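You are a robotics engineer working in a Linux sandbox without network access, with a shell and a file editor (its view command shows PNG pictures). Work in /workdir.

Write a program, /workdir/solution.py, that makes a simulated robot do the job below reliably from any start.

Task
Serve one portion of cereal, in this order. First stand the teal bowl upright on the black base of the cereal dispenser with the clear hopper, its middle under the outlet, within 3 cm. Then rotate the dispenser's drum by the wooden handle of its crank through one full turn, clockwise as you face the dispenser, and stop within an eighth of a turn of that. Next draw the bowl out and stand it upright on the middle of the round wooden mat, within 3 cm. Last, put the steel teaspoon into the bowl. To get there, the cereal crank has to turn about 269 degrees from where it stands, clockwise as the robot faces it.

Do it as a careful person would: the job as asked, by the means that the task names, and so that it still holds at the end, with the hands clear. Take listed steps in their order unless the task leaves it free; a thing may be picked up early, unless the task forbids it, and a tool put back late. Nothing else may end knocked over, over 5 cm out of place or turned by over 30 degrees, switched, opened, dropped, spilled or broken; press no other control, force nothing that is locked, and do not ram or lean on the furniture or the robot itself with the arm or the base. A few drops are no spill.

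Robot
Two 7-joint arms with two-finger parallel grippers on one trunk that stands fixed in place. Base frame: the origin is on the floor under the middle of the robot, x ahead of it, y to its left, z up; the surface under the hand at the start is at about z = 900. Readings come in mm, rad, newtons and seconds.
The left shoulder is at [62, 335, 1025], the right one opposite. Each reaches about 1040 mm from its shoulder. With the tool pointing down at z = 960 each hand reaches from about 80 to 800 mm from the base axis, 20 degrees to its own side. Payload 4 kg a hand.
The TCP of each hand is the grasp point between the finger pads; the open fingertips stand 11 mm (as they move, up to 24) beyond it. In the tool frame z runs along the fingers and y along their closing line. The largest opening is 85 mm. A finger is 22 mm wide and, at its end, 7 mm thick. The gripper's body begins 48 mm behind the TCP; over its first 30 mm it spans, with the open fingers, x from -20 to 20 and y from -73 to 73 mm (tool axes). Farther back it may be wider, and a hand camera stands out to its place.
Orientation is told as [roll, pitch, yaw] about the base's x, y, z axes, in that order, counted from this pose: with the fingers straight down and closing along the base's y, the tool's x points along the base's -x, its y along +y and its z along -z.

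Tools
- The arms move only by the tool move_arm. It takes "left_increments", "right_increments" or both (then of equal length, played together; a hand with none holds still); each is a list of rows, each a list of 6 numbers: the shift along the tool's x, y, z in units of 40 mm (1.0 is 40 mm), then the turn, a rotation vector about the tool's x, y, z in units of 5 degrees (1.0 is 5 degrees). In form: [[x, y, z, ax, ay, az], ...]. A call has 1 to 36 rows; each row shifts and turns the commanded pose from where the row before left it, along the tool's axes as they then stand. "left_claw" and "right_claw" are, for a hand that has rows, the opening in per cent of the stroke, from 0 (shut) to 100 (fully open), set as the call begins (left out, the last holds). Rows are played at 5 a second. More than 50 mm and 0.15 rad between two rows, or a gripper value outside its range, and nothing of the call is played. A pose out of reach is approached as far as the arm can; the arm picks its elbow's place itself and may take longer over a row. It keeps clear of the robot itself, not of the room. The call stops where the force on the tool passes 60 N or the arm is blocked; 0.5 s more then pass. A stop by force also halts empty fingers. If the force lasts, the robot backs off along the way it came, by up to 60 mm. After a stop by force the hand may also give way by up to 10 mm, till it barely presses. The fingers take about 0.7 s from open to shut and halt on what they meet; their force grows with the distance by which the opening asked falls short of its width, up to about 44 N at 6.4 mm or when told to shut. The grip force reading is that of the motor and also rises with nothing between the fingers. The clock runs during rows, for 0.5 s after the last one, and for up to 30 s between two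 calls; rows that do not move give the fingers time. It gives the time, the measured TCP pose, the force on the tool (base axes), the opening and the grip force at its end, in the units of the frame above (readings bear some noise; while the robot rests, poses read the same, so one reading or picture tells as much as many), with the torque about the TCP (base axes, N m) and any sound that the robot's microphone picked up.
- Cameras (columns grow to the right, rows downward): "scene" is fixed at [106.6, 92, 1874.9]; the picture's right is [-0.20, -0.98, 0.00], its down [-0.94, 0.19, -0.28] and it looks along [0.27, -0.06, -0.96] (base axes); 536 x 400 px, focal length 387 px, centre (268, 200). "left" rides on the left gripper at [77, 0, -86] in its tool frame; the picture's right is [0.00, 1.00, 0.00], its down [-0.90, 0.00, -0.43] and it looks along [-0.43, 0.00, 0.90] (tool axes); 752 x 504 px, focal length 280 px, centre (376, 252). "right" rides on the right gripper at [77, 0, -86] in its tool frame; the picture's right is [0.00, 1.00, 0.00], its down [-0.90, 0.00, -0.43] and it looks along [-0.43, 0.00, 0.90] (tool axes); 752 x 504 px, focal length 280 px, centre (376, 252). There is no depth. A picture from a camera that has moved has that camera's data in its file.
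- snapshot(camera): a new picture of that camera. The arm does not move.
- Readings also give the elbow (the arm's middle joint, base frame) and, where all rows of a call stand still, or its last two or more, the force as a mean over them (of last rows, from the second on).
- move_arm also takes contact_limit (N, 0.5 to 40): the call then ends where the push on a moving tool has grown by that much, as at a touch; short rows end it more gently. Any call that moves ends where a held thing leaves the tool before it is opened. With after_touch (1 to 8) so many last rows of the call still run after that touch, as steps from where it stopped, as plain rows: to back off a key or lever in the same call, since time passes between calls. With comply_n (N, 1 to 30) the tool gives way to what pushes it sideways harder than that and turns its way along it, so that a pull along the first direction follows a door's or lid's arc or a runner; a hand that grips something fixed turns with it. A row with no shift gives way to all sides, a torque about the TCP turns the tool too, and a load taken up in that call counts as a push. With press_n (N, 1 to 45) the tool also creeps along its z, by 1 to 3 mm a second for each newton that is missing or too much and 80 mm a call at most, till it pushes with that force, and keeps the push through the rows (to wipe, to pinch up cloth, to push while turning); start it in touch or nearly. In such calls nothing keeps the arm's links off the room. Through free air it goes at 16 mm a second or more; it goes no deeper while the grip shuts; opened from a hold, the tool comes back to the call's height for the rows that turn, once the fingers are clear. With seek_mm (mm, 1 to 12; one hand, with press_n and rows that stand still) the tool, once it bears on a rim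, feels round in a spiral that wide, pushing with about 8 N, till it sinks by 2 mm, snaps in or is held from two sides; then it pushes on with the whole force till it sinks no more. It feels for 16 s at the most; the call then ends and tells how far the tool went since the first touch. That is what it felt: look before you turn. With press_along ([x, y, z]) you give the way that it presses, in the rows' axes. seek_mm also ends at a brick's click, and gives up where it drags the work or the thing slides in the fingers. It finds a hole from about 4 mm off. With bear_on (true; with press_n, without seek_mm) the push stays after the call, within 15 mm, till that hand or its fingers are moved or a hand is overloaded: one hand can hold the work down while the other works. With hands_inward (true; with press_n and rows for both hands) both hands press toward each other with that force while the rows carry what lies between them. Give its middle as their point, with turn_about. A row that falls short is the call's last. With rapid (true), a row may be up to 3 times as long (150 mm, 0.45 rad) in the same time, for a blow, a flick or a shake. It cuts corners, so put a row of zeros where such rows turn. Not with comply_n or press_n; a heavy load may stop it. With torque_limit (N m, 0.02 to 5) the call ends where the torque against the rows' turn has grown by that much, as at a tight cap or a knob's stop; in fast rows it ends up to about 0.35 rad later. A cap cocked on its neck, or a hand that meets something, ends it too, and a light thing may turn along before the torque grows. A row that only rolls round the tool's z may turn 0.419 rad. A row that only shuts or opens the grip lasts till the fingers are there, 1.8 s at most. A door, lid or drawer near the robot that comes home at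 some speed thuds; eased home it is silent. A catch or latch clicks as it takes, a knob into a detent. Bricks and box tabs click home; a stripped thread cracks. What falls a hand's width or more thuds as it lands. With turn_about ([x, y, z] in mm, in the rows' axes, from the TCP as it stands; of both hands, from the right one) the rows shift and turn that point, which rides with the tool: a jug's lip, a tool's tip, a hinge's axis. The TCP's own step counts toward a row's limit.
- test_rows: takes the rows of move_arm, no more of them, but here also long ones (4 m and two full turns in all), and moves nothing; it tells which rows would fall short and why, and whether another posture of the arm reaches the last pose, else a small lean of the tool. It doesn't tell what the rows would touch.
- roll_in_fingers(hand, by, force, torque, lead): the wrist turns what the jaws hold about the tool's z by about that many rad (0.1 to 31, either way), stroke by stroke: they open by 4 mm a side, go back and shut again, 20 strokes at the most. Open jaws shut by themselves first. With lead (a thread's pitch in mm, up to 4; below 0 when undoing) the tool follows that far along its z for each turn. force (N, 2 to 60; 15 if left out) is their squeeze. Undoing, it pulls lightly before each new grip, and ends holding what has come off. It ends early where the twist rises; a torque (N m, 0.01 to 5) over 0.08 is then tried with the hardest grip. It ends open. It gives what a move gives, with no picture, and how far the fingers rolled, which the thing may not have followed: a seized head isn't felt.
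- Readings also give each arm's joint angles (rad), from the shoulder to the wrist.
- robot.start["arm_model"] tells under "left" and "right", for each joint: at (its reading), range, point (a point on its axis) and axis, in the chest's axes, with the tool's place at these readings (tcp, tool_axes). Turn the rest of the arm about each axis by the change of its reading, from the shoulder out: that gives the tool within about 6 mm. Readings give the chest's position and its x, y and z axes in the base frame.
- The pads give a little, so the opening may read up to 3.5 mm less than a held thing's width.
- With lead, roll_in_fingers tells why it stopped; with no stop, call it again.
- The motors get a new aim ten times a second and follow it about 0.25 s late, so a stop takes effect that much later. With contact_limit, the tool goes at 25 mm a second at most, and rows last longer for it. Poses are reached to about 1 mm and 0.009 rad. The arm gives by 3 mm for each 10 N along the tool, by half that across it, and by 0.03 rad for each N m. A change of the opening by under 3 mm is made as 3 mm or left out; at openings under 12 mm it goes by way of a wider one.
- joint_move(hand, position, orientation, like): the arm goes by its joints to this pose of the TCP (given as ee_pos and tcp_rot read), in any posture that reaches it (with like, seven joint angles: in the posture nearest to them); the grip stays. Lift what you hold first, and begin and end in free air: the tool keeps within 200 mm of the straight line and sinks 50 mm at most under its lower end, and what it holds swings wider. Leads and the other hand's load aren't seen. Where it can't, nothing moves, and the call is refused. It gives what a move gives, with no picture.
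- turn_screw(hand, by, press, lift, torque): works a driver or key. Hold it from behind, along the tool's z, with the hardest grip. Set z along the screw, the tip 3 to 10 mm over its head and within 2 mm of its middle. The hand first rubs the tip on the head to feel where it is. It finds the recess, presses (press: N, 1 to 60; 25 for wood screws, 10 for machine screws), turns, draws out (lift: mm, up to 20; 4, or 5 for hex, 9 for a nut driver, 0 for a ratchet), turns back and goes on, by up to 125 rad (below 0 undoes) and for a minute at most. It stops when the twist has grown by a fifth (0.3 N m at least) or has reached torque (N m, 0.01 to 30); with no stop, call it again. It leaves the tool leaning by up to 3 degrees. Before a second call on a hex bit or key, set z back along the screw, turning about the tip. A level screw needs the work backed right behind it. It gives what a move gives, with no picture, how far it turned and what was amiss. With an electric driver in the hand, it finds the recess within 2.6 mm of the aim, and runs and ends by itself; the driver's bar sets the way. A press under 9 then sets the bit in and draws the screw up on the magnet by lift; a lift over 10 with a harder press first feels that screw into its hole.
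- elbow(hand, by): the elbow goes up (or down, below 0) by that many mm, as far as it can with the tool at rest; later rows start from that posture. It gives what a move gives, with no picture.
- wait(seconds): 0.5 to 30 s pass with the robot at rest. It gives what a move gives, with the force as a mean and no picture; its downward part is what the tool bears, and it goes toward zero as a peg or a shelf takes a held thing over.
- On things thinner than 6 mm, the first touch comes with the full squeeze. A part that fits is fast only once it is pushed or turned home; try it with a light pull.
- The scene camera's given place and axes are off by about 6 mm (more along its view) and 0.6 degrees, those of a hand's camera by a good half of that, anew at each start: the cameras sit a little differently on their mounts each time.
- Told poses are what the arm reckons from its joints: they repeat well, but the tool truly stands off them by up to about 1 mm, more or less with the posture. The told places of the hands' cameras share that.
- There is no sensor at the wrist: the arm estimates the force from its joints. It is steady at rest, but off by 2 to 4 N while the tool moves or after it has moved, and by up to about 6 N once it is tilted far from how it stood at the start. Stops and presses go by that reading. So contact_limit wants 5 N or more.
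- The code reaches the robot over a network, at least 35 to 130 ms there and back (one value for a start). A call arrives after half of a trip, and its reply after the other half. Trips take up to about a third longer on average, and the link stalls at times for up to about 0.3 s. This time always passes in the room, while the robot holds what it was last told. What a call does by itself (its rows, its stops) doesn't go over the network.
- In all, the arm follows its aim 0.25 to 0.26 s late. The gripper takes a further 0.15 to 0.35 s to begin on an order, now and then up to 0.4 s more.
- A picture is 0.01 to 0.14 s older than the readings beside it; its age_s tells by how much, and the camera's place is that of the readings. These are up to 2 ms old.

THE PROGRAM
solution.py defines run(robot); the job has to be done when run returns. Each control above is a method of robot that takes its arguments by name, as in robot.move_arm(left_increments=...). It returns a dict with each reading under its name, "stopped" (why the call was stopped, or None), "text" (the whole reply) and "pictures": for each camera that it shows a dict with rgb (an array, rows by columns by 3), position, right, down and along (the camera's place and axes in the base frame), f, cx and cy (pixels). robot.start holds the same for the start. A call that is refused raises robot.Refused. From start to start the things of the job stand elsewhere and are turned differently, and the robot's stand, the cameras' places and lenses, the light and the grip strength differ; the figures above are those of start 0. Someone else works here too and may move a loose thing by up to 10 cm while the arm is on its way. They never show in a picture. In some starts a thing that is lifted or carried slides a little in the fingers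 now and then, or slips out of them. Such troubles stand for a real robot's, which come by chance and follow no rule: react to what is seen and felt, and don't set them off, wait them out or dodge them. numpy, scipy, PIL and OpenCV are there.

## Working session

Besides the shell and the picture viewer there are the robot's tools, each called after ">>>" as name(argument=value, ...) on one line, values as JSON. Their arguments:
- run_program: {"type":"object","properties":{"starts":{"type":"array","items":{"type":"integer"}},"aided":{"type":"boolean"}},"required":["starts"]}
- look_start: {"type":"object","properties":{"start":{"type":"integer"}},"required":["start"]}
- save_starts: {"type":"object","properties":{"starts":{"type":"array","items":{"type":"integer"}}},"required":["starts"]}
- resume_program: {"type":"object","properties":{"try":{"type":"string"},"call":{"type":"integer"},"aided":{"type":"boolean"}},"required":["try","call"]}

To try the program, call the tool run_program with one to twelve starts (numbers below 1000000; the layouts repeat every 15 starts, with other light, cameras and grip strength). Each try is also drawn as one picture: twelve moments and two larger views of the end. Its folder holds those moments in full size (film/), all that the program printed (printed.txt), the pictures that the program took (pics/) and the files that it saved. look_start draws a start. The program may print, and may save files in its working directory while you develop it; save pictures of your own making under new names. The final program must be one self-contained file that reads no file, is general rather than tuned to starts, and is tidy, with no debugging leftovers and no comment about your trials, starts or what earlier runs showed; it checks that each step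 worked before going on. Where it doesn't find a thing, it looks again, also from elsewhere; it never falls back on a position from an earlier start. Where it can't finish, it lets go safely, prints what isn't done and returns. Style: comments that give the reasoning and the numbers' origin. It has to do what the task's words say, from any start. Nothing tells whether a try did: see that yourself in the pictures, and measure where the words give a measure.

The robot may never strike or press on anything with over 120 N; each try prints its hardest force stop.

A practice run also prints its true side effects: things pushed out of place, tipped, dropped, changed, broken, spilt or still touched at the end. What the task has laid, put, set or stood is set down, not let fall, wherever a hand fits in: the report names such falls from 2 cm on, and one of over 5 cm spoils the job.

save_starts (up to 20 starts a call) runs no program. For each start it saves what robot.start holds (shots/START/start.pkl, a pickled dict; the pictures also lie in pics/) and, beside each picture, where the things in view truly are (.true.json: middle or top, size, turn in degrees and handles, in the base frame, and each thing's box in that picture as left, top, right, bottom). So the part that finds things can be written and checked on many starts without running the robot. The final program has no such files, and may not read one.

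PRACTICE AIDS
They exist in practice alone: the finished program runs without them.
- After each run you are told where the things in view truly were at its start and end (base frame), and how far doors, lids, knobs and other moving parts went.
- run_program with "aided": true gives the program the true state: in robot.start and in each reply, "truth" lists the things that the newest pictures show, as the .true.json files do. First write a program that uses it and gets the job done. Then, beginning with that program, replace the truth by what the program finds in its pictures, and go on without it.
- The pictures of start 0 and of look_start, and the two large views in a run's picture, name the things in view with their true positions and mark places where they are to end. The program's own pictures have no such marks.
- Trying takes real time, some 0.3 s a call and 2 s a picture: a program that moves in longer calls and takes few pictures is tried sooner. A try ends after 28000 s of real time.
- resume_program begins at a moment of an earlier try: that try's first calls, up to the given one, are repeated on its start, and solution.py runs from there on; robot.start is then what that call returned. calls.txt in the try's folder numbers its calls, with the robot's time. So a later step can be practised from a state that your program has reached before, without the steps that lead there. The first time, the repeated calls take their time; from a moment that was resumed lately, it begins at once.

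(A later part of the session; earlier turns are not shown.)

```bash
cd /workdir; cat src/d_job.py
```

```text
# ------------------------------------------------------------------ the job

ATTEMPTS = 6  # per step
LANE = -175.0  # here, in front of the dispenser, the bowl's rim is clear of the base and crank
CARRY_Z = BASE_Z + 9  # the bowl travels just high enough to clear the base and the mat
# Held level, the bowl would bring the hand's upper knuckle against the drum housing. Tipped
# 16 degrees toward the hand it leaves some 15 mm there, and its far rim 10 mm under the outlet.
TIP = radians(16)
BOWL_GAP, CRANK_GAP, SPOON_GAP = 30.0, 52.0, 28.0  # openings before the grip
SPOON_HOLD = 70.0  # the spoon is held here, from its tip: the fingers then still fit in the bowl
SPOON_RISE = radians(30)  # so steeply it lies between the bowl's bottom and its rim
RIM_BALLS = np.column_stack([ring(RIM_R - 3, RIM_Z - 3, 24), np.full(24, 3)])
EMPTY_GAP = 1.2  # shut fingers read 0 when empty, 2.7 on the bowl's wall and 7 on the spoon


def rim_grip(side, tip=0.0):
    """The tool in the frame of a bowl whose x axis points to the hand; side is the camera's.

    The pads take the top 26 mm of the wall, whose middle lies at radius 64.6 and height 47.3.
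    """
    along = -np.array([sin(WALL_LEAN + tip), 0, cos(WALL_LEAN + tip)])
    return frame(np.array([64.6, 0, 47.3]) - (TIPS - 13) * along, along, side * Y)


def bowl_at(x, y, z, yaw, tip):
    """A bowl that would stand at x, y, z, tipped about the edge of its foot toward the hand."""
    return standing(x, y, z, yaw) @ shift(FOOT_R, 0, 0) @ turn(Y, tip) @ shift(-FOOT_R, 0, 0)


def spoon_at(x, y, z, yaw, rise):
    """The spoon's frame moved to where it is held, with its handle raised by an angle."""
    return standing(x, y, z, yaw) @ turn(Y, -rise)


def backed(pose, distance):
    return pose @ shift(0, 0, -distance)


def raised(pose, height):
    return shift(0, 0, height) @ pose


class Job:
    def __init__(self, robot):
        self.robot = robot
        self.room = Room()
        self.arms = Arm(robot, "left"), Arm(robot, "right")
        self.eyes = Eyes(robot, self.room, self.arms)
        self.survey_views = []
        self.crank_start = None

    # ---------------------------------------------------------- getting about

    def other(self, arm):
        return self.arms[arm is self.arms[0]]

    def spacing(self, arm, track):
        """How far the arm keeps from the other one in these postures."""
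        others, other_radii = self.other(arm).balls(self.other(arm).joints)
        return min((np.linalg.norm(centres[:, None] - others, axis=2) - radii[:, None] - other_radii).min()
                   for centres, radii in map(arm.balls, track))

    def clearance(self, arm, joints):
        return min(self.room.clearance(*arm.balls(joints)), self.spacing(arm, [joints]))

    def rest_pose(self, arm):
        """High over the counter's front and aside, the camera outside and looking in."""
        return frame((310, arm.sign * 290, self.room.top + 400), (0.38, -arm.sign * 0.28, -1), arm.sign * Y)

    def route(self, arm, goal):
        """Postures that lead clear of everything to the goal, straight or by stops; or None."""
        need = min(35, self.clearance(arm, arm.joints) - 3, self.clearance(arm, goal) - 3)

        def clear(a, b):
            track = np.linspace(a, b, 3 + int(abs(b - a).max() / 0.15))
            return all(self.clearance(arm, joints) > need for joints in track)

        def stops():
            yield []
            lifted = [arm.solve(joints, raised(arm.chain(joints)[0], 130)) for joints in (arm.joints, goal)]
            yield from (lifted[1:], lifted[:1], lifted)
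            # Failing that, the shortest of many detours to the sides of the straight way.
            spread = np.random.default_rng(0).normal(0, 0.6, (120, 7))
            for stop in sorted((arm.joints + goal) / 2 + spread, key=lambda stop: (
                    np.linalg.norm(stop - arm.joints) + np.linalg.norm(stop - goal))):
                yield [stop]

        for between in stops():
            legs = list(zip([arm.joints, *between], [*between, goal]))
            if (all(stop is not None and arm.margin(stop) > 0.1 for stop in between)
                    and all(clear(a, b) for a, b in legs)):
                # In pieces of 0.8 rad a joint move has no cause to leave the way checked here.
                return [joints for a, b in legs for joints in
                        np.linspace(a, b, 2 + int(abs(b - a)[:6].max() / 0.8))[1:]]
        return None

    def track(self, arm, joints, path, margin, need):
        """The postures along a path, if it starts with the needed room and the links stay clear."""
        if self.room.clearance(*arm.balls(joints)) < need:
            return None
        track = arm.follow(joints, path, margin)
        for centres, radii in map(arm.balls, (track or [])[::2]):
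            if self.room.clearance(centres[:Arm.LINK_BALLS], radii[:Arm.LINK_BALLS], False) < 20:
                return None
        return track

    def begin(self, options, need=15.0):
        """Bring a hand to the start of the first option (arm, path, ...) that it can follow whole."""
        for margin, count in ((0.25, 60), (0.06, 400)):
            for option in itertools.islice(options(), count):
                arm, path = option[:2]
                for joints in arm.postures(path[0])[:10]:
                    track = self.track(arm, joints, path, margin, need)
                    if not track:
                        continue
                    if len(path) > 1 and self.spacing(arm, track) < 50:
                        self.make_way(self.other(arm))
                    route = self.spacing(arm, track) > 30 and self.route(arm, track[0])
                    if not route:
                        continue
                    for stop in route:
                        arm.swing(stop)
                    if arm.reaches(path):
                        return option
                    break
        raise Trouble("no way was found that the arms can go")

    def go(self, arm, pose):
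        if np.linalg.norm(arm.pose - pose) > 5:
            self.begin(lambda: [(arm, [pose])])

    def rest(self, *arms):
        for arm in sorted(arms or self.arms, key=lambda arm: arm.pose[2, 3]):  # the busy one first
            self.go(arm, self.rest_pose(arm))

    def make_way(self, arm):
        """Turn a resting arm outward about its shoulder."""
        shoulder = shift(*arm.points[1])
        self.go(arm, shoulder @ turn(UP, arm.sign * radians(65)) @ np.linalg.inv(shoulder) @ self.rest_pose(arm))

    def withdraw(self, arm):
        """Draw the open fingers back off what they held, then out by the roomiest way."""
        first = backed(arm.pose, 38)
        ways = [UP, -arm.pose[:3, 2], UP - arm.pose[:3, 2]]
        if self.room.dispenser is not None:
            ways += [unit(way) - self.room.dispenser[:3, 0] for way in ways]
        best, balls = None, hand_balls(arm.gap)
        for way in ways:
            path = straight([arm.pose, first, shift(*110 * unit(way)) @ first], 20, 1)
            room = sum(min(self.room.sweep([pose], balls), 60) for pose in path)
            if arm.follow(arm.joints, path, 0.03) and (best is None or room > best[0]):
                best = room, path
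        arm.move(best[1] if best else [first], step=25)

    def look_at(self, target, distance, directions, arms=None):
        """A picture of the target from the first (azimuth, elevation) that a hand can take up."""
        def options():
            for azimuth, elevation in directions:
                toward = carry(turn(UP, azimuth) @ turn(Y, -elevation), X)
                sight = frame(target + distance * toward, -toward, carry(turn(UP, azimuth + pi / 2), X))
                for arm in arms or sorted(self.arms, key=lambda arm: -arm.sign * target[1]):
                    # Turned 10 degrees, the target lies mid-way in what the fingers leave free.
                    poses = [sight @ turn(UP, roll) @ turn(Y, radians(10)) @ shift(*-HAND_CAMERA)
                             for roll in np.arange(6) * pi / 3]
                    for pose in sorted(poses, key=lambda pose: -pose[:3, 0] @ arm.pose[:3, 0]):
                        yield arm, [pose]
        return self.eyes.look(self.begin(options, need=35.0)[0].side)

    # ---------------------------------------------------------- finding things

    def survey(self):
        """Look over the counter from several poses, calibrate, and find what stands on it."""
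        room, eyes = self.room, self.eyes
        views = eyes.first_views()
        for arm in self.arms:
            # 400 mm up the hands are above everything on the counter, whose tallest is 362.
            x, y, _ = arm.pose[:3, 3]
            lifted = shift(min(x, 330) - x, 0, 0) @ raised(arm.pose, room.top + 400 - arm.pose[2, 3])
            arm.move([shift(0, 0, 60) @ arm.pose, lifted], rest=0, strict=False)
        self.rest(self.arms[1])
        for arm in self.arms:
            for x, y, lean, yaw in ((400, 110, 15, 90), (320, 150, 24, 10)):
                self.go(arm, shift(x, arm.sign * y, room.top + 400) @ turn(Y, -radians(lean))
                        @ turn(UP, arm.sign * radians(yaw)) @ turn(Y, pi))
                views += eyes.look(arm.side)
            self.rest(arm)
        views += eyes.look("left", "right", "scene")
        eyes.calibrate(views)
        self.survey_views = views
        room.dispenser, room.crank = eyes.dispenser(views)
        room.crock, room.press = eyes.crock(views), eyes.press(views)
        self.crank_start = room.crank
        self.measure_dispenser()
        self.crank_start = room.crank

    def measure_dispenser(self):
        """Look at the dispenser from front left and front right; returns these views."""
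        room, views = self.room, []
        front = math.atan2(*-room.dispenser[1::-1, 0])
        for arm in self.arms:
            directions = [(front - arm.sign * radians(azimuth), radians(elevation))
                          for elevation in (40, 50, 30) for azimuth in (35, 20, 50, 5)]
            views += self.look_at(carry(room.dispenser, [-60, 0, 80]), 320, directions, [arm])
            self.rest(arm)
        room.dispenser, room.crank = self.eyes.dispenser(views, room.dispenser)
        return views

    def find(self, finder, name):
        """Find a thing with both hands at rest; failing that, from further places."""
        self.rest()
        views = self.eyes.look("left", "right", "scene")
        found = finder(views)
        for x, y in ((-230, 0), (-260, 250), (-260, -250), (-30, 0)):
            if found is not None:
                break
            front = math.atan2(*-self.room.dispenser[1::-1, 0])
            directions = [(front + radians(turned), radians(55)) for turned in (0, 30, -30)]
            views += self.look_at(carry(self.room.dispenser, [x, y, 0]), 400, directions)
            self.rest()
            found = finder(views)
        if found is None:
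            raise Trouble(f"the {name} is nowhere to be seen")
        return found

    def find_bowl(self):
        bowl = self.find(self.eyes.bowl, "bowl")
        self.room.bowl = bowl[:3, 3]
        return bowl

    # ---------------------------------------------------------- the bowl

    def at_dispenser(self, place):
        x, y, _ = carry(np.linalg.inv(self.room.dispenser), place)
        return x > LANE + 20 and abs(y) < BASE_HALF + FOOT_R

    def bowl_holds(self, arm, side, place):
        """The ways (cost, yaw, tip) in which a hand has room to hold a bowl standing there."""
        front = math.atan2(*-self.room.dispenser[1::-1, 0])
        under = self.at_dispenser(place)
        holds, balls = [], hand_balls(BOWL_GAP)
        tip = TIP if under else 0.0
        for turned in np.radians(range(-60, 61, 10) if under else range(-140, 141, 20)):
            open_hand = standing(*place, front + turned) @ rim_grip(side, tip)
            lifted = raised(bowl_at(*place, front + turned, tip) @ rim_grip(side), 9)
            free = self.room.sweep([lifted, open_hand, backed(open_hand, 40)], balls, False)
            postures = arm.postures(open_hand) if free > 0 else []
            if postures:
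                # From the front the hand stays clear of things at the sides that it has not seen.
                cost = 0.6 * abs(turned) - min(free, 20) / 6 - 2 * min(arm.margin(postures[0]), 0.4)
                holds.append((cost + arm.crossing(place), front + turned, tip))
        return holds

    def bowl_keys(self, source, target, first, last, via):
        """Key rows of a carry: in and out of the dispenser straight, between them by a via."""
        room, height = self.room, self.room.top + CARRY_Z
        lanes = []
        for place, hold in ((source, first), (target, last)):
            y = carry(np.linalg.inv(room.dispenser), place)[1]
            lanes.append([[*carry(room.dispenser, [LANE, y, 0])[:2], height, *hold]]
                         if self.at_dispenser(place) else [])
        if lanes[0] and lanes[1] and first == last:
            lanes = [[], []]
        middle = [] if via is None else [[*carry(room.dispenser, via)[:2], height,
                                          (first[0] + last[0]) / 2, 0]]
        return [[*source[:2], height, *first], *lanes[0], *middle, *lanes[1], [*target[:2], height, *last]]

    def passable(self, bowls, grip):
        """Whether bowl and hand keep 20 mm from everything; less near the ends and the dispenser."""
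        free = np.minimum(self.room.along(bowls, RIM_BALLS, False),
                          self.room.along([bowl @ grip for bowl in bowls], hand_balls(0), False))
        for bowl, room in zip(bowls, free):
            need = min(min(free[end], 10) - 3 + apart(bowl[:3, 3], bowls[end][:3, 3]) / 5 for end in (0, -1))
            if room < min(need, 2 if self.at_dispenser(bowl[:3, 3]) else 20):
                return False
        return True

    def bowl_options(self, source, target):
        pairs = []
        for arm, side in itertools.product(self.arms, (1, -1)):
            for a, b in itertools.product(*(self.bowl_holds(arm, side, place) for place in (source, target))):
                if abs(a[1] - b[1]) < radians(150):
                    pairs.append((a[0] + b[0] + 0.5 * abs(a[1] - b[1]), arm, side, a[1:], b[1:]))
        pairs.sort(key=lambda pair: pair[0])
        vias = [None] + [(x, y, 0) for x in (-210, -260, -310, -350) for y in (110, 0, -110)]

        def options():
            for _, arm, side, first, last in pairs[:400]:
                grip = rim_grip(side)
                for via in vias:
                    keys = self.bowl_keys(source, target, first, last, via)
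                    bowls = [bowl_at(*key) for key in blend(keys, 25, 0.15)]
                    if self.passable(bowls, grip):
                        hand = standing(*source, first[0]) @ rim_grip(side, first[1])
                        above = raised(backed(hand, 90), 0 if first[1] else 40)
                        path = straight([above, above, backed(hand, 45), hand, bowls[0] @ grip], 40, 0.15)
< truncated lines 296-303 >
...ngers")
        bowl = self.eyes.held_bowl(self.eyes.look(arm.side), arm.pose @ np.linalg.inv(rim_grip(side)))
        if bowl is None:
            raise Trouble("the bowl is not seen in the fingers")
        bowl = frame(bowl[:3, 3], bowl[:3, 2], arm.pose[:3, 3] - bowl[:3, 3])
        return np.linalg.inv(bowl) @ arm.pose

    def move_bowl(self, target, renew):
        """Take the bowl by its rim and stand it at the target; renew() gives the target afresh."""
        room = self.room
        bowl = self.find_bowl()
        for _ in range(4):
            source = room.bowl
            arm, _, side, first, last, via = self.begin(self.bowl_options(source, target))
            arm.fingers(BOWL_GAP)
            views = []
            # Someone may move the bowl while the hand comes: look from afar and from close by.
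            for distance in (None, 45):
                hand = frame(bowl[:3, 3], bowl[:3, 2], carry(turn(UP, first[0]), X)) @ rim_grip(side, first[1])
                if distance:
                    arm.move([backed(hand, distance)], step=25)
                views += self.eyes.look(arm.side)
                seen = self.eyes.bowl(views[-1:], bowl)
                if seen is None or apart(seen[:3, 3], source) > 15:
                    break
                bowl = seen
            else:
                break
            if distance:
                self.withdraw(arm)
            bowl = self.find_bowl()
        else:
            raise Trouble("the bowl does not stay where it was seen")
        hand = frame(bowl[:3, 3], bowl[:3, 2], carry(turn(UP, first[0]), X)) @ rim_grip(side, first[1])
        try:
            if arm.move([hand], step=12, touch=10):
                raise Trouble("the fingers met something above the bowl's rim")
            arm.fingers(0)
            if arm.gap < EMPTY_GAP:
                raise Trouble("the fingers shut beside the bowl's rim")
            room.bowl = None
            keys = self.bowl_keys(bowl[:3, 3], target, first, last, via)
            grip = rim_grip(side)
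            arm.move([bowl_at(*keys[0]) @ grip], step=7)
            # The bowl may slide in the fingers, so it is measured before every leg.
            for index in range(1, len(keys)):
                grip = self.bowl_in_hand(arm, side)
                if index == len(keys) - 1:
                    keys[-1][:2] = (target := renew(target))[:2]
                arm.move([bowl_at(*key) @ grip for key in blend(keys[index - 1:index + 1], 18, 0.07)], step=19)
            grip = self.bowl_in_hand(arm, side)
            arm.move([raised(bowl_at(*target, *last) @ grip, 6)], step=8)
            self.set_down(arm, 14)
            room.bowl = target
            arm.move([standing(*target, last[0]) @ rim_grip(side, last[1])], step=6, rest=0)
        except Trouble:
            self.free_bowl(arm)
            raise
        finally:
            self.withdraw(arm)

    def set_down(self, arm, depth):
        """Lower what is held until it is felt to stand, by at most the depth, and let go."""
        arm.move([raised(arm.pose, -depth)], step=2.5, rest=0, touch=5)
        arm.fingers(BOWL_GAP)

    def free_bowl(self, arm):
        """After trouble: stand the bowl, if it is still held, on level ground, and open the hand."""
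        if EMPTY_GAP < arm.gap < 15:
            x = carry(np.linalg.inv(self.room.dispenser), arm.pose[:3, 3])[0]
            if self.at_dispenser(arm.pose[:3, 3] + RIM_R * self.room.dispenser[:3, 0]):
                way = min(0, LANE - FOOT_R - x) * self.room.dispenser[:3, 0]
                arm.move([shift(*way) @ arm.pose], step=12, touch=20)
            self.set_down(arm, CARRY_Z + 15)
        arm.fingers(BOWL_GAP)

    def bowl_under_outlet(self):
        # 6 mm toward the front, a fifth of what is allowed, leave the hand that much more room.
        self.move_bowl(carry(self.room.dispenser, [-6, 0, BASE_Z]), lambda target: self.eyes.look('left', 'right', 'scene') and target)
        self.rest()
        bowl = self.eyes.bowl(self.measure_dispenser())
        self.check_bowl(bowl, carry(self.room.dispenser, [0, 0, BASE_Z]), 20, "the outlet")

    def check_bowl(self, bowl, place, tolerance, name):
        if bowl is None:
            raise Trouble("the bowl is not to be seen")
        self.room.bowl = bowl[:3, 3]
        off, tilt = apart(bowl[:3, 3], place), math.degrees(math.acos(min(1, bowl[2, 2])))
        if off > tolerance or tilt > 6:
            raise Trouble(f"the bowl stands {off:.0f} mm from {name} and leans {tilt:.0f} degrees")
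        print(f"The bowl stands {off:.0f} mm from {name}.")

    def place_on_mat(self, mat):
        """The mat's middle, or up to 12 mm off it where the rim would come too near a neighbour."""
        places = [mat + offset for radius in (0, 6, 12) for offset in ring(radius, 0, 8)]
        return max(places, key=lambda place: min(self.room.sweep([raised(shift(*place), 11)], RIM_BALLS, False), 18)
                   - 0.3 * apart(place, mat))

    def bowl_onto_mat(self):
        room = self.room
        room.mat = self.find(self.eyes.mat, "mat")

        def renew(target):
            mat = self.eyes.mat(self.eyes.look("left", "right", "scene"), room.mat)
            if mat is None or apart(mat, room.mat) < 10:
                return target
            room.mat = mat
            return self.place_on_mat(mat)
        self.move_bowl(self.place_on_mat(room.mat), renew)
        self.check_mat()

    def check_mat(self):
        room = self.room
        self.rest()
        views = self.eyes.look("left", "right", "scene")
        mat = self.eyes.mat(views, room.mat)
        room.mat = room.mat if mat is None else mat
        self.check_bowl(self.eyes.bowl(views), room.mat, 22, "the mat's middle")

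    # ---------------------------------------------------------- the crank

    def crank_pose(self, angle, roll):
        """The tool round the handle's outer 33 mm, turning with it. At roll 0 the camera lies
        outward and the fingers shut along the handle's way."""
        outward = handle_place(angle + roll, 0) - AXLE_Z * UP
        return self.room.dispenser @ frame(handle_place(angle, HANDLE_END + 10), X, outward)

    def crank_arc(self, goal, roll):
        count = 2 + int(abs(goal - self.room.crank) / 0.1)
        return [self.crank_pose(angle, roll) for angle in np.linspace(self.room.crank, goal, count)]

    def crank_done(self):
        """How far the crank has come from its first stand, counted from -45 to 315 degrees."""
        return (self.room.crank - self.crank_start + pi / 4) % (2 * pi) - pi / 4

    def turn_crank(self):
        room = self.room
        self.rest()
        left_to_turn = CRANK_TURN - self.crank_done()

        def options():
            for off, half, arm in itertools.product((0, -20, 20, -40, 40, -65, 65, 90), (0, 180), self.arms[::-1]):
                roll = radians(off + half)
                arc = self.crank_arc(room.crank + left_to_turn, roll)
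                ends = backed(arc[0], 70), backed(arc[-1], 70)
                # The hand's own grip on the handle is no collision: only its body counts.
                if room.sweep(arc + list(ends), hand_balls(CRANK_GAP)[hand_balls(0)[:, 2] < -30]) > 8:
                    yield arm, [ends[0], backed(arc[0], 45), *arc[::2], arc[-1], ends[1]], roll
        arm, _, roll = self.begin(options)
        arm.fingers(CRANK_GAP)
        self.eyes.look(arm.side, self.other(arm).side)
        arc = self.crank_arc(room.crank + left_to_turn, roll)
        try:
            arm.move([backed(arc[0], 45)], rest=0)
            if arm.move([arc[0]], step=12, touch=8):
                raise Trouble("the fingers met the crank before they were round its handle")
            # The handle is 20 mm thick; a little under that gives the lightest grip, about 20 N.
            arm.fingers(17.5)
            if not 18.5 < arm.gap < 26:
                raise Trouble("the fingers did not shut on the crank's handle")
            arm.move(arc)
            room.crank += left_to_turn
        finally:
            arm.fingers(CRANK_GAP)
            arm.move([backed(arm.pose, 70)], step=20)
            self.rest()
            self.eyes.bowl(self.measure_dispenser())
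        done = math.degrees(self.crank_done())
        if abs(self.crank_done() - CRANK_TURN) > radians(15):
            raise Trouble(f"the crank has turned {done:.0f} degrees")
        print(f"The crank has turned {done:.0f} degrees.")

    # ---------------------------------------------------------- the spoon

    def spoon_keys(self, spoon, yaw, via):
        """Key rows from the counter into the bowl: low across, head down over the rim, then in."""
        room = self.room
        held, first = carry(spoon, [SPOON_HOLD, 0, 0]), math.atan2(*spoon[1::-1, 0])
        inside = carry(standing(*room.bowl, yaw), [36, 0, 0])
        # 45 mm clears the low things on a counter, such as a brush. The lowered head hangs 35 mm
        # under the fingers.
        low, high = room.top + 45, room.bowl[2] + RIM_Z + 35 + 10
        keys = [[*held, first, 0], [*held[:2], low, first, 0]]
        if via is not None:
            keys.append([*carry(room.dispenser, via)[:2], low, first, 0])
        away = np.array(keys[-1][:2]) - room.bowl[:2]
        if np.linalg.norm(away) > 165:
            keys.append([*room.bowl[:2] + 165 * unit(away), low, yaw, 0])
        else:
            keys.append([*keys[-1][:2], high - 35, first, 0])
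        # In the end the head is on the cereal, 12 mm over the bottom, and the handle just over the rim.
        return keys + [[*keys[-1][:2], high, yaw, SPOON_RISE], [*inside[:2], high, yaw, SPOON_RISE],
                       [*inside[:2], room.bowl[2] + 46, yaw, SPOON_RISE]]

    def spoon_options(self, spoon):
        room, first = self.room, math.atan2(*spoon[1::-1, 0])
        choices, balls = [], hand_balls(SPOON_GAP)
        for side, lean in itertools.product((1, -1), np.radians([0, 12, -12, 24, -24, 36, -36])):
            # The lower corner of the 22 mm wide fingertips comes to the counter.
            grip = (shift(0, 0, 11 * abs(sin(lean))) @ turn(Y, lean) @ frame((0, 0, TIPS), -UP, side * X))
            hand = spoon @ shift(SPOON_HOLD, 0, 0) @ grip
            above = raised(hand, 110)
            at_spoon = room.sweep([hand, raised(hand, 55), above], balls)
            for arm in self.arms if at_spoon > 3 else ():
                if not (arm.postures(hand) and arm.postures(above)):
                    continue
                for yaw in first + np.radians(range(-240, 241, 30)):
                    ends = [spoon_at(*key) @ grip for key in self.spoon_keys(spoon, yaw, None)[-2:]]
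                    at_bowl = room.sweep(ends, balls, False)
                    if at_bowl > 10 and arm.postures(ends[0]):
                        cost = (0.4 * abs(yaw - first) + 5 * abs(lean) + 2 * (1 + ends[0][2, 2])
                                - min(at_spoon, 25) / 6 - min(at_bowl, 40) / 20
                                + arm.crossing(room.bowl) + arm.crossing(spoon[:3, 3]))
                        choices.append((cost, arm, grip, yaw, min(at_spoon, at_bowl)))
        choices.sort(key=lambda choice: choice[0])
        y = carry(np.linalg.inv(room.dispenser) @ spoon, [SPOON_HOLD, 0, 0])[1]
        vias = [None] + [(x, share * y, 0) for x in (-220, -280, -340) for share in (1, 0.5)]
        tips = np.array([[-SPOON_HOLD, 0, 3, 3], [SPOON_LENGTH - SPOON_HOLD, 0, 3, 3]])

        def options():
            for _, arm, grip, yaw, at_ends in choices:
                for via in vias:
                    places = [spoon_at(*key) for key in blend(self.spoon_keys(spoon, yaw, via), 35, 0.2)]
                    path = [place @ grip for place in places]
                    if (room.sweep(path, balls, False) > min(20, at_ends - 3)
                            and room.sweep(places[2:], tips, False) > 8):
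                        yield arm, [raised(path[0], 110), raised(path[0], 55), *path], grip, yaw, via
                        break
        return options

    def spoon_into_bowl(self):
        room = self.room
        self.rest()
        spoon = self.eyes.spoon(self.eyes.look("left", "right", "scene"))
        for _ in range(4):
            arm, path, grip, yaw, via = self.begin(self.spoon_options(spoon))
            arm.fingers(SPOON_GAP)
            planned = spoon
            for height in (None, 50):
                if height:
                    arm.move([raised(spoon @ shift(SPOON_HOLD, 0, 0) @ grip, height)], step=25)
                spoon = self.eyes.spoon(self.eyes.look(arm.side), spoon)
                if np.linalg.norm(spoon - planned) > 12:
                    break
            else:
                break
            arm.move([path[0]])
        yaw += math.atan2(*spoon[1::-1, 0]) - math.atan2(*planned[1::-1, 0])
        keys = self.spoon_keys(spoon, yaw, via)
        hand = spoon_at(*keys[0]) @ grip
        try:
            arm.move([raised(hand, 9)], step=15)
            touched = arm.move([raised(hand, -5)], step=1.5, rest=0, touch=5)
            sunk = arm.pose[2, 3] - hand[2, 3]
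            log('touch', touched, sunk)
            arm.move([raised(arm.pose, 1.5)], rest=1)
            arm.fingers(0)
            self.eyes.look(arm.side)
            if not 3 < arm.gap < 14:
                raise Trouble("the fingers did not shut on the spoon's handle")
            arm.move([spoon_at(*key) @ grip for key in blend(keys[:2], 8, 0.1)])
            self.eyes.look(arm.side, self.other(arm).side)
            arm.move([spoon_at(*key) @ grip for key in blend(keys[1:-1], 25, 0.12)])
            self.eyes.look(arm.side, self.other(arm).side)
            touched = arm.move([spoon_at(*key) @ grip for key in blend(keys[-2:], 4, 0.07)], touch=6)
        finally:
            arm.fingers(20)
            self.withdraw(arm)
        self.eyes.look(arm.side)
        for arm in self.arms:
            self.rest()
            back = math.atan2(*(arm.points[1] - room.bowl)[1::-1])
            self.look_at(room.bowl + 30 * UP, 280, [(back + radians(a), radians(e)) for e in (70, 60, 50) for a in (0, 30, -30)], [arm])
        self.rest()


def run(robot):
    job = Job(robot)
    steps = (("look over the counter", job.survey),
             ("stand the bowl under the outlet", job.bowl_under_outlet),
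             ("turn the crank", job.turn_crank),
             ("stand the bowl on the mat", job.bowl_onto_mat),
             ("put the spoon into the bowl", job.spoon_into_bowl))
    for index, (name, step) in enumerate(steps):
        for _ in range(ATTEMPTS):
            try:
                log('STEP', name)
                step()
                break
            except Trouble as trouble:
                print(f"Trying to {name}: {trouble}.")
                log('TROUBLE', trouble)
        else:
            print("Not done:", "; ".join(name for name, _ in steps[index:]))
            return
    print("Done.")
```

```bash
cd /workdir; sed -n 292,306p src/d_job.py; cat dev/data.py dev/vis.py mont.py; cat dev/fake.py; ls runs/006_start16 runs/006_start16/pics | head -80
```

```text
                    if self.passable(bowls, grip):
                        hand = standing(*source, first[0]) @ rim_grip(side, first[1])
                        above = raised(backed(hand, 90), 0 if first[1] else 40)
                        path = straight([above, above, backed(hand, 45), hand, bowls[0] @ grip], 40, 0.15)
                        yield arm, path + [bowl @ grip for bowl in bowls], side, first, last, via
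                        break
        return options

    def bowl_in_hand(self, arm, side):
        """The tool's pose in the frame of the bowl that it holds, measured afresh."""
        if arm.gap < EMPTY_GAP:
            raise Trouble("the bowl is not in the fingers")
        bowl = self.eyes.held_bowl(self.eyes.look(arm.side), arm.pose @ np.linalg.inv(rim_grip(side)))
        if bowl is None:
            raise Trouble("the bowl is not seen in the fingers")
"""Load a run's pictures with their truth and robot state."""
import json,glob,os,numpy as np,cv2
def pic(path):
    d=json.load(open(path[:-4]+'.json')); d['rgb']=cv2.imread(path)[:,:,::-1].copy(); return d
def run_views(run):
    files=sorted(glob.glob(f'/workdir/runs/{run}/pics/*.png'),key=lambda p:(int(os.path.basename(p).split('_')[0]),p))
    rows=[json.loads(l) for l in open(f'/workdir/runs/{run}/views.jsonl')]
    files=[f for f in files if not os.path.basename(f).startswith('000')]
    for f,r in zip(files,rows):
        assert r['camera'] in f,(f,r['camera']); r['file']=f
    return rows[:len(files)]
import numpy as np, json, cv2
def load(path):
    d=json.load(open(path+'.json')); d={k:np.array(v) if isinstance(v,list) else v for k,v in d.items()}
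    d['rgb']=cv2.imread(path+'.png')[:,:,::-1].copy(); return d
def proj(p,X):
    D=np.asarray(X,float)-p['position']; z=D@p['along']
    return np.stack([p['cx']+p['f']*(D@p['right'])/z,p['cy']+p['f']*(D@p['down'])/z],-1)
def plane(p,o,a,b,ra,rb,res=0.4,grid=20,gain=1.0):
    A=np.arange(ra[0],ra[1],res); B=np.arange(rb[1],rb[0],-res)
    X=np.array(o,float)+A[None,:,None]*np.array(a,float)+B[:,None,None]*np.array(b,float)
    uv=proj(p,X).astype(np.float32)-0.5
    im=cv2.remap(p['rgb'],uv[...,0],uv[...,1],cv2.INTER_CUBIC)
    im=(255*(im/255.)**gain).astype(np.uint8); ov=im.copy()
    for v in range(int(np.ceil(ra[0]/grid))*grid,int(ra[1]),grid):
        c=int((v-ra[0])/res); cv2.line(ov,(c,0),(c,len(B)),(0,255,0),1); cv2.putText(im,str(v),(c+1,12),0,.38,(255,255,0)); cv2.putText(ov,str(v),(c+1,12),0,.38,(255,255,0))
    for v in range(int(np.ceil(rb[0]/grid))*grid,int(rb[1]),grid):
        c=int((rb[1]-v)/res); cv2.line(ov,(0,c),(len(A),c),(0,255,0),1); cv2.putText(im,str(v),(0,c-2),0,.38,(255,255,0)); cv2.putText(ov,str(v),(0,c-2),0,.38,(255,255,0))
    return cv2.addWeighted(im,.7,ov,.3,0)
def save(name,ims,cols=None):
    cols=cols or len(ims); h=max(i.shape[0] for i in ims); w=max(i.shape[1] for i in ims)
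    W=np.zeros((h*((len(ims)+cols-1)//cols),w*cols,3),np.uint8)
    for k,i in enumerate(ims):
        if i.ndim==2: i=np.dstack([i]*3)
        W[(k//cols)*h:(k//cols)*h+i.shape[0],(k%cols)*w:(k%cols)*w+i.shape[1]]=i
    cv2.imwrite('/workdir/pics/'+name+'.png',W[:,:,::-1])
import sys
from PIL import Image
cols=int(sys.argv[1]); sc=float(sys.argv[2]); fs=sys.argv[3:]
ims=[Image.open(f).convert('RGB') for f in fs]
w=int(max(i.width for i in ims)*sc); h=int(max(i.height for i in ims)*sc)
W=Image.new('RGB',(w*cols,h*((len(ims)+cols-1)//cols)))
for k,i in enumerate(ims): W.paste(i.resize((int(i.width*sc),int(i.height*sc)),Image.LANCZOS),((k%cols)*w,(k//cols)*h))
W.save('/workdir/pics/m.png')
"""Kinematic stand-in for the robot, to check the planner offline with the truth stub."""
import sys,pickle,json,os,time,numpy as np
os.chdir('/tmp'); G={}; exec(open('/workdir/solution.py').read(),G)
from scipy.spatial.transform import Rotation
class Fake:
    class Refused(Exception): pass
    def __init__(s,n):
        s.start=pickle.load(open(f'/workdir/shots/{n}/start.pkl','rb')); T={}
        for c in ['scene','left','right']:
            for t in json.load(open(f'/workdir/shots/{n}/pics/000_{c}.true.json'))['things']: T.setdefault(t['name'],t)
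        sp=T['crock spigot']; yaw=T['spot under the cereal dispenser']['yaw']; F=G['standing'](*sp['pivot'][:2],0,np.radians(yaw+90))
        T['water crock']=dict(name='water crock',centre=G['carry'](F,[129,0,0]),yaw=yaw); T['sandwich press plate']=dict(name='sandwich press plate',handles=[G['carry'](F,[-27,680,0])])
        s.T=T; s.start['truth']=list(T.values()); s.state={k:v for k,v in s.start.items() if k not in('pictures','text')}
        s.A={h:G['Arm'](s,h) for h in ('left','right')}; s.held=None
    def put(s,h,q):
        P=s.A[h].chain(q)[0]; s.state=dict(s.state)
        s.state[h+'_joint angles']=q.tolist(); s.state[h+'_ee_pos']=P[:3,3].round(1).tolist(); s.state[h+'_tcp_rot']=Rotation.from_matrix(P[:3,:3]@np.diag([-1,1,-1])).as_euler('xyz').tolist(); s.A[h].read(s.state)
    def joint_move(s,hand,position,orientation,like): s.put(hand,np.array(like)); return s.state
    def test_rows(s,**k): return {'text':'every row is in reach'}
    def snapshot(s,camera): return dict(truth=list(s.T.values()),pictures={camera:dict(position=[0,0,0])})
    def move_arm(s,**k):
        h='left' if 'left_increments' in k else 'right'; a=s.A[h]; P=a.pose; q=a.joints
        for r in k[h+'_increments']:
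            assert np.linalg.norm(r[:3])*40<=50 and np.radians(np.linalg.norm(r[3:])*5)<=.15
            D=np.eye(4); D[:3,3]=np.array(r[:3])*40; D[:3,:3]=Rotation.from_rotvec(np.radians(r[3:])*5).as_matrix(); P=P@D
            n=a.solve(q,P); q=q if n is None else n
        s.put(h,q)
        if h+'_claw' in k:
            g=k[h+'_claw']*.85; z=a.pose[2,3]
            if g==0 and z>935: g=2.7; s.held=True
            elif g==0: g=7
            elif g<19: g=20; s.T['cereal crank']['now']=360
            elif s.held:
                s.held=None; c=a.pose[:3,3]+(83 if a.pose[2,2]>-.85 else 69)*G['unit'](a.pose[:3,2]*[1,1,0]); s.T['cereal bowl'].update(centre=c,foot_top_z=[911])
            s.state[h+'_finger_gap']=g
        return s.state
for n in map(int,sys.argv[1:]):
    if os.path.exists('log.txt'): os.remove('log.txt')
    print('==',n); t=time.time(); J=G['Job']; ob=J.begin
    def b(self,o,need=15.,ob=ob):
        t=time.time(); r=ob(self,o,need)
        if len(r)>2: print('   ',r[0].side,[np.degrees(x).round().tolist() if isinstance(x,(float,tuple)) and len(np.atleast_1d(x))<3 else (np.degrees(np.arcsin(x[0,2])).round(),x[0,0].round()) if isinstance(x,np.ndarray) else x for x in r[2:]],'%.1fs'%(time.time()-t))
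        return r
    J.begin=b; G['ATTEMPTS']=1; G['run'](Fake(n)); J.begin=ob; print('   %.1f s'%(time.time()-t), open('log.txt').read().count('joint_move'),'swings')
runs/006_start16:
calls.txt
film
film.png
log.txt
pics
printed.txt
solution.py
views.jsonl

runs/006_start16/pics:
000_left.json
000_left.png
000_right.json
000_right.png
000_scene.json
000_scene.png
007_left.json
007_left.png
009_left.json
009_left.png
016_right.json
016_right.png
018_right.json
018_right.png
023_left.json
023_left.png
024_right.json
024_right.png
025_scene.json
025_scene.png
028_left.json
028_left.png
035_right.json
035_right.png
038_left.json
038_left.png
039_right.json
039_right.png
041_scene.json
041_scene.png
052_right.json
052_right.png
054_right.json
054_right.png
059_right.json
059_right.png
061_right.json
061_right.png
062_left.json
062_left.png
063_right.json
063_right.png
064_scene.json
064_scene.png
066_right.json
066_right.png
087_left.json
087_left.png
096_right.json
096_right.png
107_left.json
107_left.png
108_right.json
108_right.png
128_left.json
128_left.png
137_right.json
137_right.png
141_left.json
141_left.png
142_right.json
142_right.png
143_scene.json
143_scene.png
144_left.json
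144_left.png
145_right.json
145_right.png
146_scene.json
```

```bash
cd /workdir; grep -n -A40 "put the spoon" runs/006_start16/log.txt | cut -c1-220 | head -70; python3 - <<E
import json
l=open('runs/006_start16/views.jsonl').readlines()
r=json.loads(l[6])
for t in r['truth']: print(t)
E
```

```text
161:STEP put the spoon into the bowl
162-157 snap left (' bowl', [292.0, 216.0, 940.0], 0) ('spoon', [336.0, -135.0, 903.0], 0)
163-158 snap right (' bowl', [292.0, 216.0, 940.0], 0) ('spoon', [336.0, -135.0, 903.0], 0)
164-159 snap scene (' bowl', [292.0, 216.0, 940.0], 0) ('spoon', [336.0, -135.0, 903.0], 0)
165-160 joint_move spoon_into_bowl begin left t 326.5 real 877 [402.2, -3.0, 1522.3] F [-2.5, 0.7, 0.2] gap 30.0 q [0.3, -0.1, -0.2, 0.9, -0.4, 1.2, 0.6] dq 0.09 
166-161 joint_move spoon_into_bowl begin left t 330.7 real 888 [330.2, -135.3, 1033.5] F [-0.5, 0.0, -0.6] gap 30.0 q [0.7, 0.6, -0.6, 1.1, 0.4, 1.5, 1.8] dq 0.02 
167-162 test every row is in reach
168-163 move_arm spoon_into_bowl fingers left t 332.5 real 893 [330.2, -135.3, 1033.5] F [-0.8, -0.2, -0.6] gap 26.9 q [0.7, 0.6, -0.6, 1.1, 0.4, 1.5, 1.8]  
169-164 snap left (' bowl', [292.0, 216.0, 940.0], 0) ('spoon', [336.0, -135.0, 903.0], 0)
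170-165 move_arm run spoon_into_bowl left t 334.1 real 899 [329.1, -134.8, 974.6] F [0.1, 0.3, -1.3] gap 26.9 q [0.7, 0.7, -0.6, 1.2, 0.4, 1.3, 1.8]  
171-166 snap left (' bowl', [292.0, 216.0, 940.0], 0) ('spoon', [336.0, -135.0, 903.0], 0)
172-167 move_arm run spoon_into_bowl left t 335.7 real 905 [330.8, -135.1, 932.8] F [-0.8, 0.3, -0.1] gap 26.9 q [0.7, 0.7, -0.6, 1.3, 0.4, 1.2, 1.8]  
173-168 move_arm run spoon_into_bowl left t 338.2 real 912 [330.2, -135.1, 924.1] F [0.1, 0.7, 0.5] gap 26.9 q [0.7, 0.7, -0.6, 1.3, 0.4, 1.2, 1.8]  stopped in row 10 (left hand): the force on the tool changed by as much
174-touch True 0.10000000000002274
175-169 move_arm run spoon_into_bowl left t 339.2 real 915 [329.8, -135.1, 925.2] F [0.1, 0.4, -0.9] gap 26.9 q [0.7, 0.7, -0.6, 1.3, 0.4, 1.2, 1.8]  
176-170 move_arm spoon_into_bowl fingers left t 341.5 real 923 [330.1, -135.4, 927.2] F [0.2, 0.9, 2.5] gap 0.0 q [0.7, 0.7, -0.6, 1.3, 0.4, 1.2, 1.8]  
177-171 snap left (' bowl', [292.0, 216.0, 940.0], 0) ('spoon', [336.0, -135.0, 903.0], 0)
178-172 move_arm spoon_into_bowl fingers left t 343.7 real 932 [330.1, -136.1, 927.2] F [0.5, -0.1, 2.2] gap 19.9 q [0.7, 0.7, -0.6, 1.3, 0.4, 1.2, 1.8]  
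179-173 move_arm spoon_into_bowl withdraw left t 346.3 real 940 [330.0, -135.7, 1073.3] F [-0.5, -0.7, -0.9] gap 19.9 q [0.8, 0.6, -0.6, 1.0, 0.4, 1.6, 1.9]  
180-TROUBLE the fingers did not shut on the spoon's handle
181:STEP put the spoon into the bowl
182-174 joint_move go begin left t 351.8 real 954 [403.5, 115.7, 1207.3] F [0.7, 0.5, -0.2] gap 19.9 q [0.3, 0.2, -0.3, 1.2, 0.0, 1.7, 0.2] dq 0.03 
183-175 joint_move go begin left t 357.3 real 969 [309.7, 290.2, 1300.1] F [0.9, 1.4, -0.6] gap 19.9 q [-0.1, -0.3, 0.1, 1.4, -0.3, 1.8, -1.4] dq 0.00 
184-176 snap left (' bowl', [292.0, 216.0, 940.0], 0) ('spoon', [336.0, -127.0, 903.0], 0)
185-177 snap right (' bowl', [292.0, 216.0, 940.0], 0) ('spoon', [336.0, -127.0, 903.0], 0)
186-178 snap scene (' bowl', [292.0, 216.0, 940.0], 0) ('spoon', [336.0, -127.0, 903.0], 0)
187-179 joint_move spoon_into_bowl begin left t 363.7 real 991 [389.6, 113.7, 1254.2] F [-0.4, -0.2, 0.2] gap 19.9 q [0.4, 0.2, -0.3, 1.0, 0.1, 1.8, 0.2] dq 0.03 
188-180 joint_move spoon_into_bowl begin left t 369.3 real 1007 [329.8, -126.4, 1164.3] F [0.6, 0.4, 0.2] gap 19.9 q [0.8, 0.6, -0.7, 0.7, 0.4, 1.9, 1.9] dq 0.01 
189-181 joint_move spoon_into_bowl begin left t 371.3 real 1012 [330.1, -126.8, 1034.1] F [0.7, 0.7, -0.1] gap 19.9 q [0.7, 0.6, -0.7, 1.1, 0.4, 1.5, 1.9] dq 0.02 
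190-182 test every row is in reach
191-183 move_arm spoon_into_bowl fingers left t 373.5 real 1018 [330.2, -126.8, 1034.1] F [0.6, 0.5, -0.3] gap 27.9 q [0.7, 0.6, -0.7, 1.1, 0.4, 1.5, 1.9]  
192-184 snap left (' bowl', [292.0, 216.0, 940.0], 0) ('spoon', [336.0, -127.0, 903.0], 0)
193-185 move_arm run spoon_into_bowl left t 375.1 real 1023 [330.0, -126.3, 973.7] F [0.3, -0.6, 0.1] gap 27.9 q [0.7, 0.7, -0.7, 1.3, 0.4, 1.3, 1.8]  
194-186 snap left (' bowl', [292.0, 216.0, 940.0], 0) ('spoon', [336.0, -127.0, 903.0], 0)
195-187 move_arm run spoon_into_bowl left t 376.7 real 1030 [329.8, -127.1, 932.9] F [0.1, 0.0, -0.5] gap 27.9 q [0.7, 0.7, -0.6, 1.4, 0.4, 1.2, 1.8]  
196-188 move_arm run spoon_into_bowl left t 379.2 real 1037 [330.1, -127.4, 923.9] F [0.4, 1.6, -0.1] gap 27.9 q [0.7, 0.7, -0.6, 1.4, 0.4, 1.2, 1.8]  stopped in row 10 (left hand): the force on the tool changed by as mu
197-touch True -0.10000000000002274
198-189 move_arm run spoon_into_bowl left t 380.2 real 1040 [329.9, -127.5, 924.9] F [0.3, 1.4, -0.8] gap 27.9 q [0.7, 0.7, -0.6, 1.4, 0.4, 1.2, 1.8]  
199-190 move_arm spoon_into_bowl fingers left t 382.5 real 1046 [329.9, -127.5, 924.9] F [0.2, 1.2, -1.0] gap 0.0 q [0.7, 0.7, -0.6, 1.4, 0.4, 1.2, 1.8]  
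200-191 snap left (' bowl', [292.0, 216.0, 940.0], 0) ('spoon', [367.0, -174.0, 903.0], 0)
201-192 move_arm spoon_into_bowl fingers left t 384.7 real 1054 [329.9, -127.5, 924.9] F [0.3, 1.4, -0.8] gap 19.9 q [0.7, 0.7, -0.6, 1.4, 0.4, 1.2, 1.8]  
202-193 move_arm spoon_into_bowl withdraw left t 387.3 real 1061 [330.2, -127.4, 1073.3] F [-0.5, 0.5, -1.0] gap 19.9 q [0.7, 0.6, -0.7, 1.0, 0.4, 1.6, 1.9]  
203-TROUBLE the fingers did not shut on the spoon's handle
204:STEP put the spoon into the bowl
205-194 joint_move go begin left t 392.8 real 1076 [401.1, 118.7, 1202.9] F [-0.9, 0.9, 0.1] gap 19.9 q [0.3, 0.2, -0.2, 1.2, 0.0, 1.7, 0.2] dq 0.06 
206-195 joint_move go begin left t 398.3 real 1091 [309.6, 290.3, 1299.9] F [0.6, -0.8, -1.4] gap 19.9 q [-0.1, -0.3, 0.1, 1.4, -0.3, 1.8, -1.4] dq 0.02 
207-196 snap left (' bowl', [292.0, 216.0, 940.0], 0) ('spoon', [367.0, -174.0, 903.0], 0)
208-197 snap right (' bowl', [292.0, 216.0, 940.0], 0) ('spoon', [367.0, -174.0, 903.0], 0)
209-198 snap scene (' bowl', [292.0, 216.0, 940.0], 0) ('spoon', [367.0, -174.0, 903.0], 0)
210-199 joint_move go begin right t 401.3 real 1103 [294.9, -429.2, 1300.3] F [1.2, -1.2, 0.1] gap 30.0 q [-0.7, -0.3, 0.1, 1.4, -0.3, 1.8, -1.5] dq 0.01 
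211-200 joint_move go begin right t 403.4 real 1109 [207.0, -539.9, 1300.4] F [2.3, -0.4, 2.0] gap 30.0 q [-1.2, -0.3, 0.1, 1.4, -0.3, 1.8, -1.5] dq 0.04 
212-201 joint_move spoon_into_bowl begin left t 410.1 real 1123 [410.2, -26.3, 1498.6] F [-1.7, 1.6, -1.1] gap 19.9 q [0.3, 0.1, -0.4, 0.8, -0.2, 1.4, 0.6] dq 0.14 
213-202 joint_move spoon_into_bowl begin left t 412.5 real 1129 [427.6, -116.8, 1249.0] F [-0.6, 1.0, 0.1] gap 19.9 q [0.4, 0.5, -0.8, 0.8, 0.3, 1.5, 1.2] dq 0.01 
214-203 joint_move spoon_into_bowl begin left t 415.0 real 1136 [360.6, -173.4, 1033.9] F [-0.5, 0.9, -0.3] gap 19.9 q [0.7, 0.9, -1.0, 0.9, 0.7, 1.7, 1.8] dq 0.04 
215-204 test every row is in reach
216-205 move_arm spoon_into_bowl fingers left t 417.2 real 1142 [360.9, -173.2, 1033.9] F [-0.2, 0.8, -0.3] gap 27.9 q [0.7, 0.9, -1.0, 0.9, 0.7, 1.7, 1.8]  
217-206 snap left (' bowl', [292.0, 216.0, 940.0], 0) ('spoon', [367.0, -174.0, 903.0], 0)
218-207 move_arm run spoon_into_bowl left t 418.8 real 1148 [361.6, -173.8, 973.5] F [0.2, 0.2, -1.3] gap 27.9 q [0.6, 0.9, -1.0, 1.0, 0.7, 1.5, 1.8]  
219-208 snap left (' bowl', [292.0, 216.0, 940.0], 0) ('spoon', [367.0, -174.0, 903.0], 0)
220-209 move_arm run spoon_into_bowl left t 420.4 real 1154 [360.7, -173.4, 933.0] F [-0.9, 0.0, 0.0] gap 27.9 q [0.6, 0.9, -1.0, 1.1, 0.7, 1.4, 1.7]  
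221-210 move_arm run spoon_into_bowl left t 422.9 real 1161 [360.9, -173.4, 924.0] F [0.1, 0.6, 1.6] gap 27.9 q [0.6, 0.9, -1.0, 1.1, 0.7, 1.4, 1.7]  stopped in row 10 (left hand): the force on the tool changed by as muc
222-touch True 0.0
223-211 move_arm run spoon_into_bowl left t 423.9 real 1163 [360.9, -173.7, 925.0] F [0.0, 0.3, 0.6] gap 27.9 q [0.6, 0.9, -1.0, 1.1, 0.7, 1.4, 1.7]  
224-212 move_arm spoon_into_bowl fingers left t 426.2 real 1170 [360.9, -173.7, 925.1] F [0.0, 0.5, 0.9] gap 9.7 q [0.6, 0.9, -1.0, 1.1, 0.7, 1.4, 1.7]  
225-213 snap left (' bowl', [292.0, 216.0, 940.0], 0) ('spoon', [367.0, -174.0, 903.0], 0)
226-214 move_arm run spoon_into_bowl left t 427.5 real 1176 [360.9, -173.2, 948.6] F [0.3, 0.8, -0.4] gap 0.0 q [0.6, 0.9, -1.0, 1.1, 0.7, 1.5, 1.8]  stopped in row 5 (left hand): the held thing left the tool; the comman
227-215 move_arm spoon_into_bowl fingers left t 429.7 real 1181 [360.8, -173.3, 948.5] F [0.2, 1.1, -0.7] gap 19.9 q [0.6, 0.9, -1.0, 1.1, 0.7, 1.5, 1.8]  
228-216 move_arm spoon_into_bowl withdraw left t 432.3 real 1188 [360.7, -172.9, 1096.8] F [-0.2, -0.2, -0.9] gap 19.9 q [0.8, 0.8, -0.9, 0.6, 0.7, 1.9, 1.9]  
229-TROUBLE the left arm was stopped (stopped in row 5 (left hand): the held thing left the tool; the commanded pose is now the measured one)
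230:STEP put the spoon into the bowl
{'name': 'cereal bowl', 'centre': [272.0, 15.0, 930.0], 'size': [144.0, 144.0, 59.0], 'yaw': -175.0, 'tilt': 0, 'foot_top_z': [900.0, 959.0]}
{'name': 'spot under the cereal dispenser', 'top': [560.0, -36.0, 912.0], 'size': [30.0, 30.0], 'yaw': -90.0}
{'name': 'cereal crank', 'centre': [488.0, -55.0, 1063.0], 'handles': [[472.0, -62.0, 1062.0]], 'moves': 'turns', 'axis': [1.0, 0.0, 0.0], 'pivot': [520.0, -36.0, 1063.0], 'now': 91.2, 'shut_open': [0.0, 360.0]}
{'name': 'trivet', 'centre': [288.0, 222.0, 905.0], 'size': [150.0, 150.0, 10.0], 'yaw': -119.0, 'tilt': 0, 'foot_top_z': [900.0, 910.0]}
{'name': 'teaspoon', 'centre': [336.0, -135.0, 903.0], 'size': [128.0, 26.0, 6.0], 'yaw': 1.0, 'tilt': 0, 'foot_top_z': [900.0, 906.0]}
{'name': 'crock spigot', 'centre': [419.0, -300.0, 1128.0], 'handles': [[419.0, -300.0, 1138.0]], 'moves': 'turns', 'axis': [0.0, -1.0, 0.0], 'pivot': [420.0, -300.0, 1107.0], 'now': 0.0, 'shut_open': [0.0, 70.0]}
{'name': 'water crock', 'centre': [549.0, -300.0, 1078.0], 'size': [220.0, 282.0, 363.0], 'yaw': -90.0, 'tilt': 0, 'foot_top_z': [897.0, 1260.0]}
{'name': 'dish brush', 'centre': [240.0, -376.0, 920.0], 'size': [250.0, 50.0, 39.0], 'yaw': 90.0, 'tilt': 0, 'foot_top_z': [900.0, 939.0], 'handles': [[241.0, -441.0, 913.0]]}
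{'name': 'sandwich press switch', 'centre': [439.0, 270.0, 928.0], 'handles': [[437.0, 270.0, 921.0]], 'moves': 'turns', 'axis': [0.0, -1.0, 0.0], 'pivot': [441.0, 270.0, 928.0], 'now': -7.0, 'shut_open': [-7.0, 7.0]}
{'name': 'sandwich press plate', 'centre': [553.0, 380.0, 993.0], 'handles': [[393.0, 380.0, 985.0]], 'moves': 'turns', 'axis': [0.0, 1.0, 0.0], 'pivot': [694.0, 380.0, 971.0], 'now': -0.0, 'shut_open': [0.0, 100.0]}
{'name': 'measuring beaker', 'centre': [280.0, 524.0, 948.0], 'size': [68.0, 65.0, 95.0], 'yaw': 90.0, 'tilt': 0, 'foot_top_z': [900.0, 995.0]}
```

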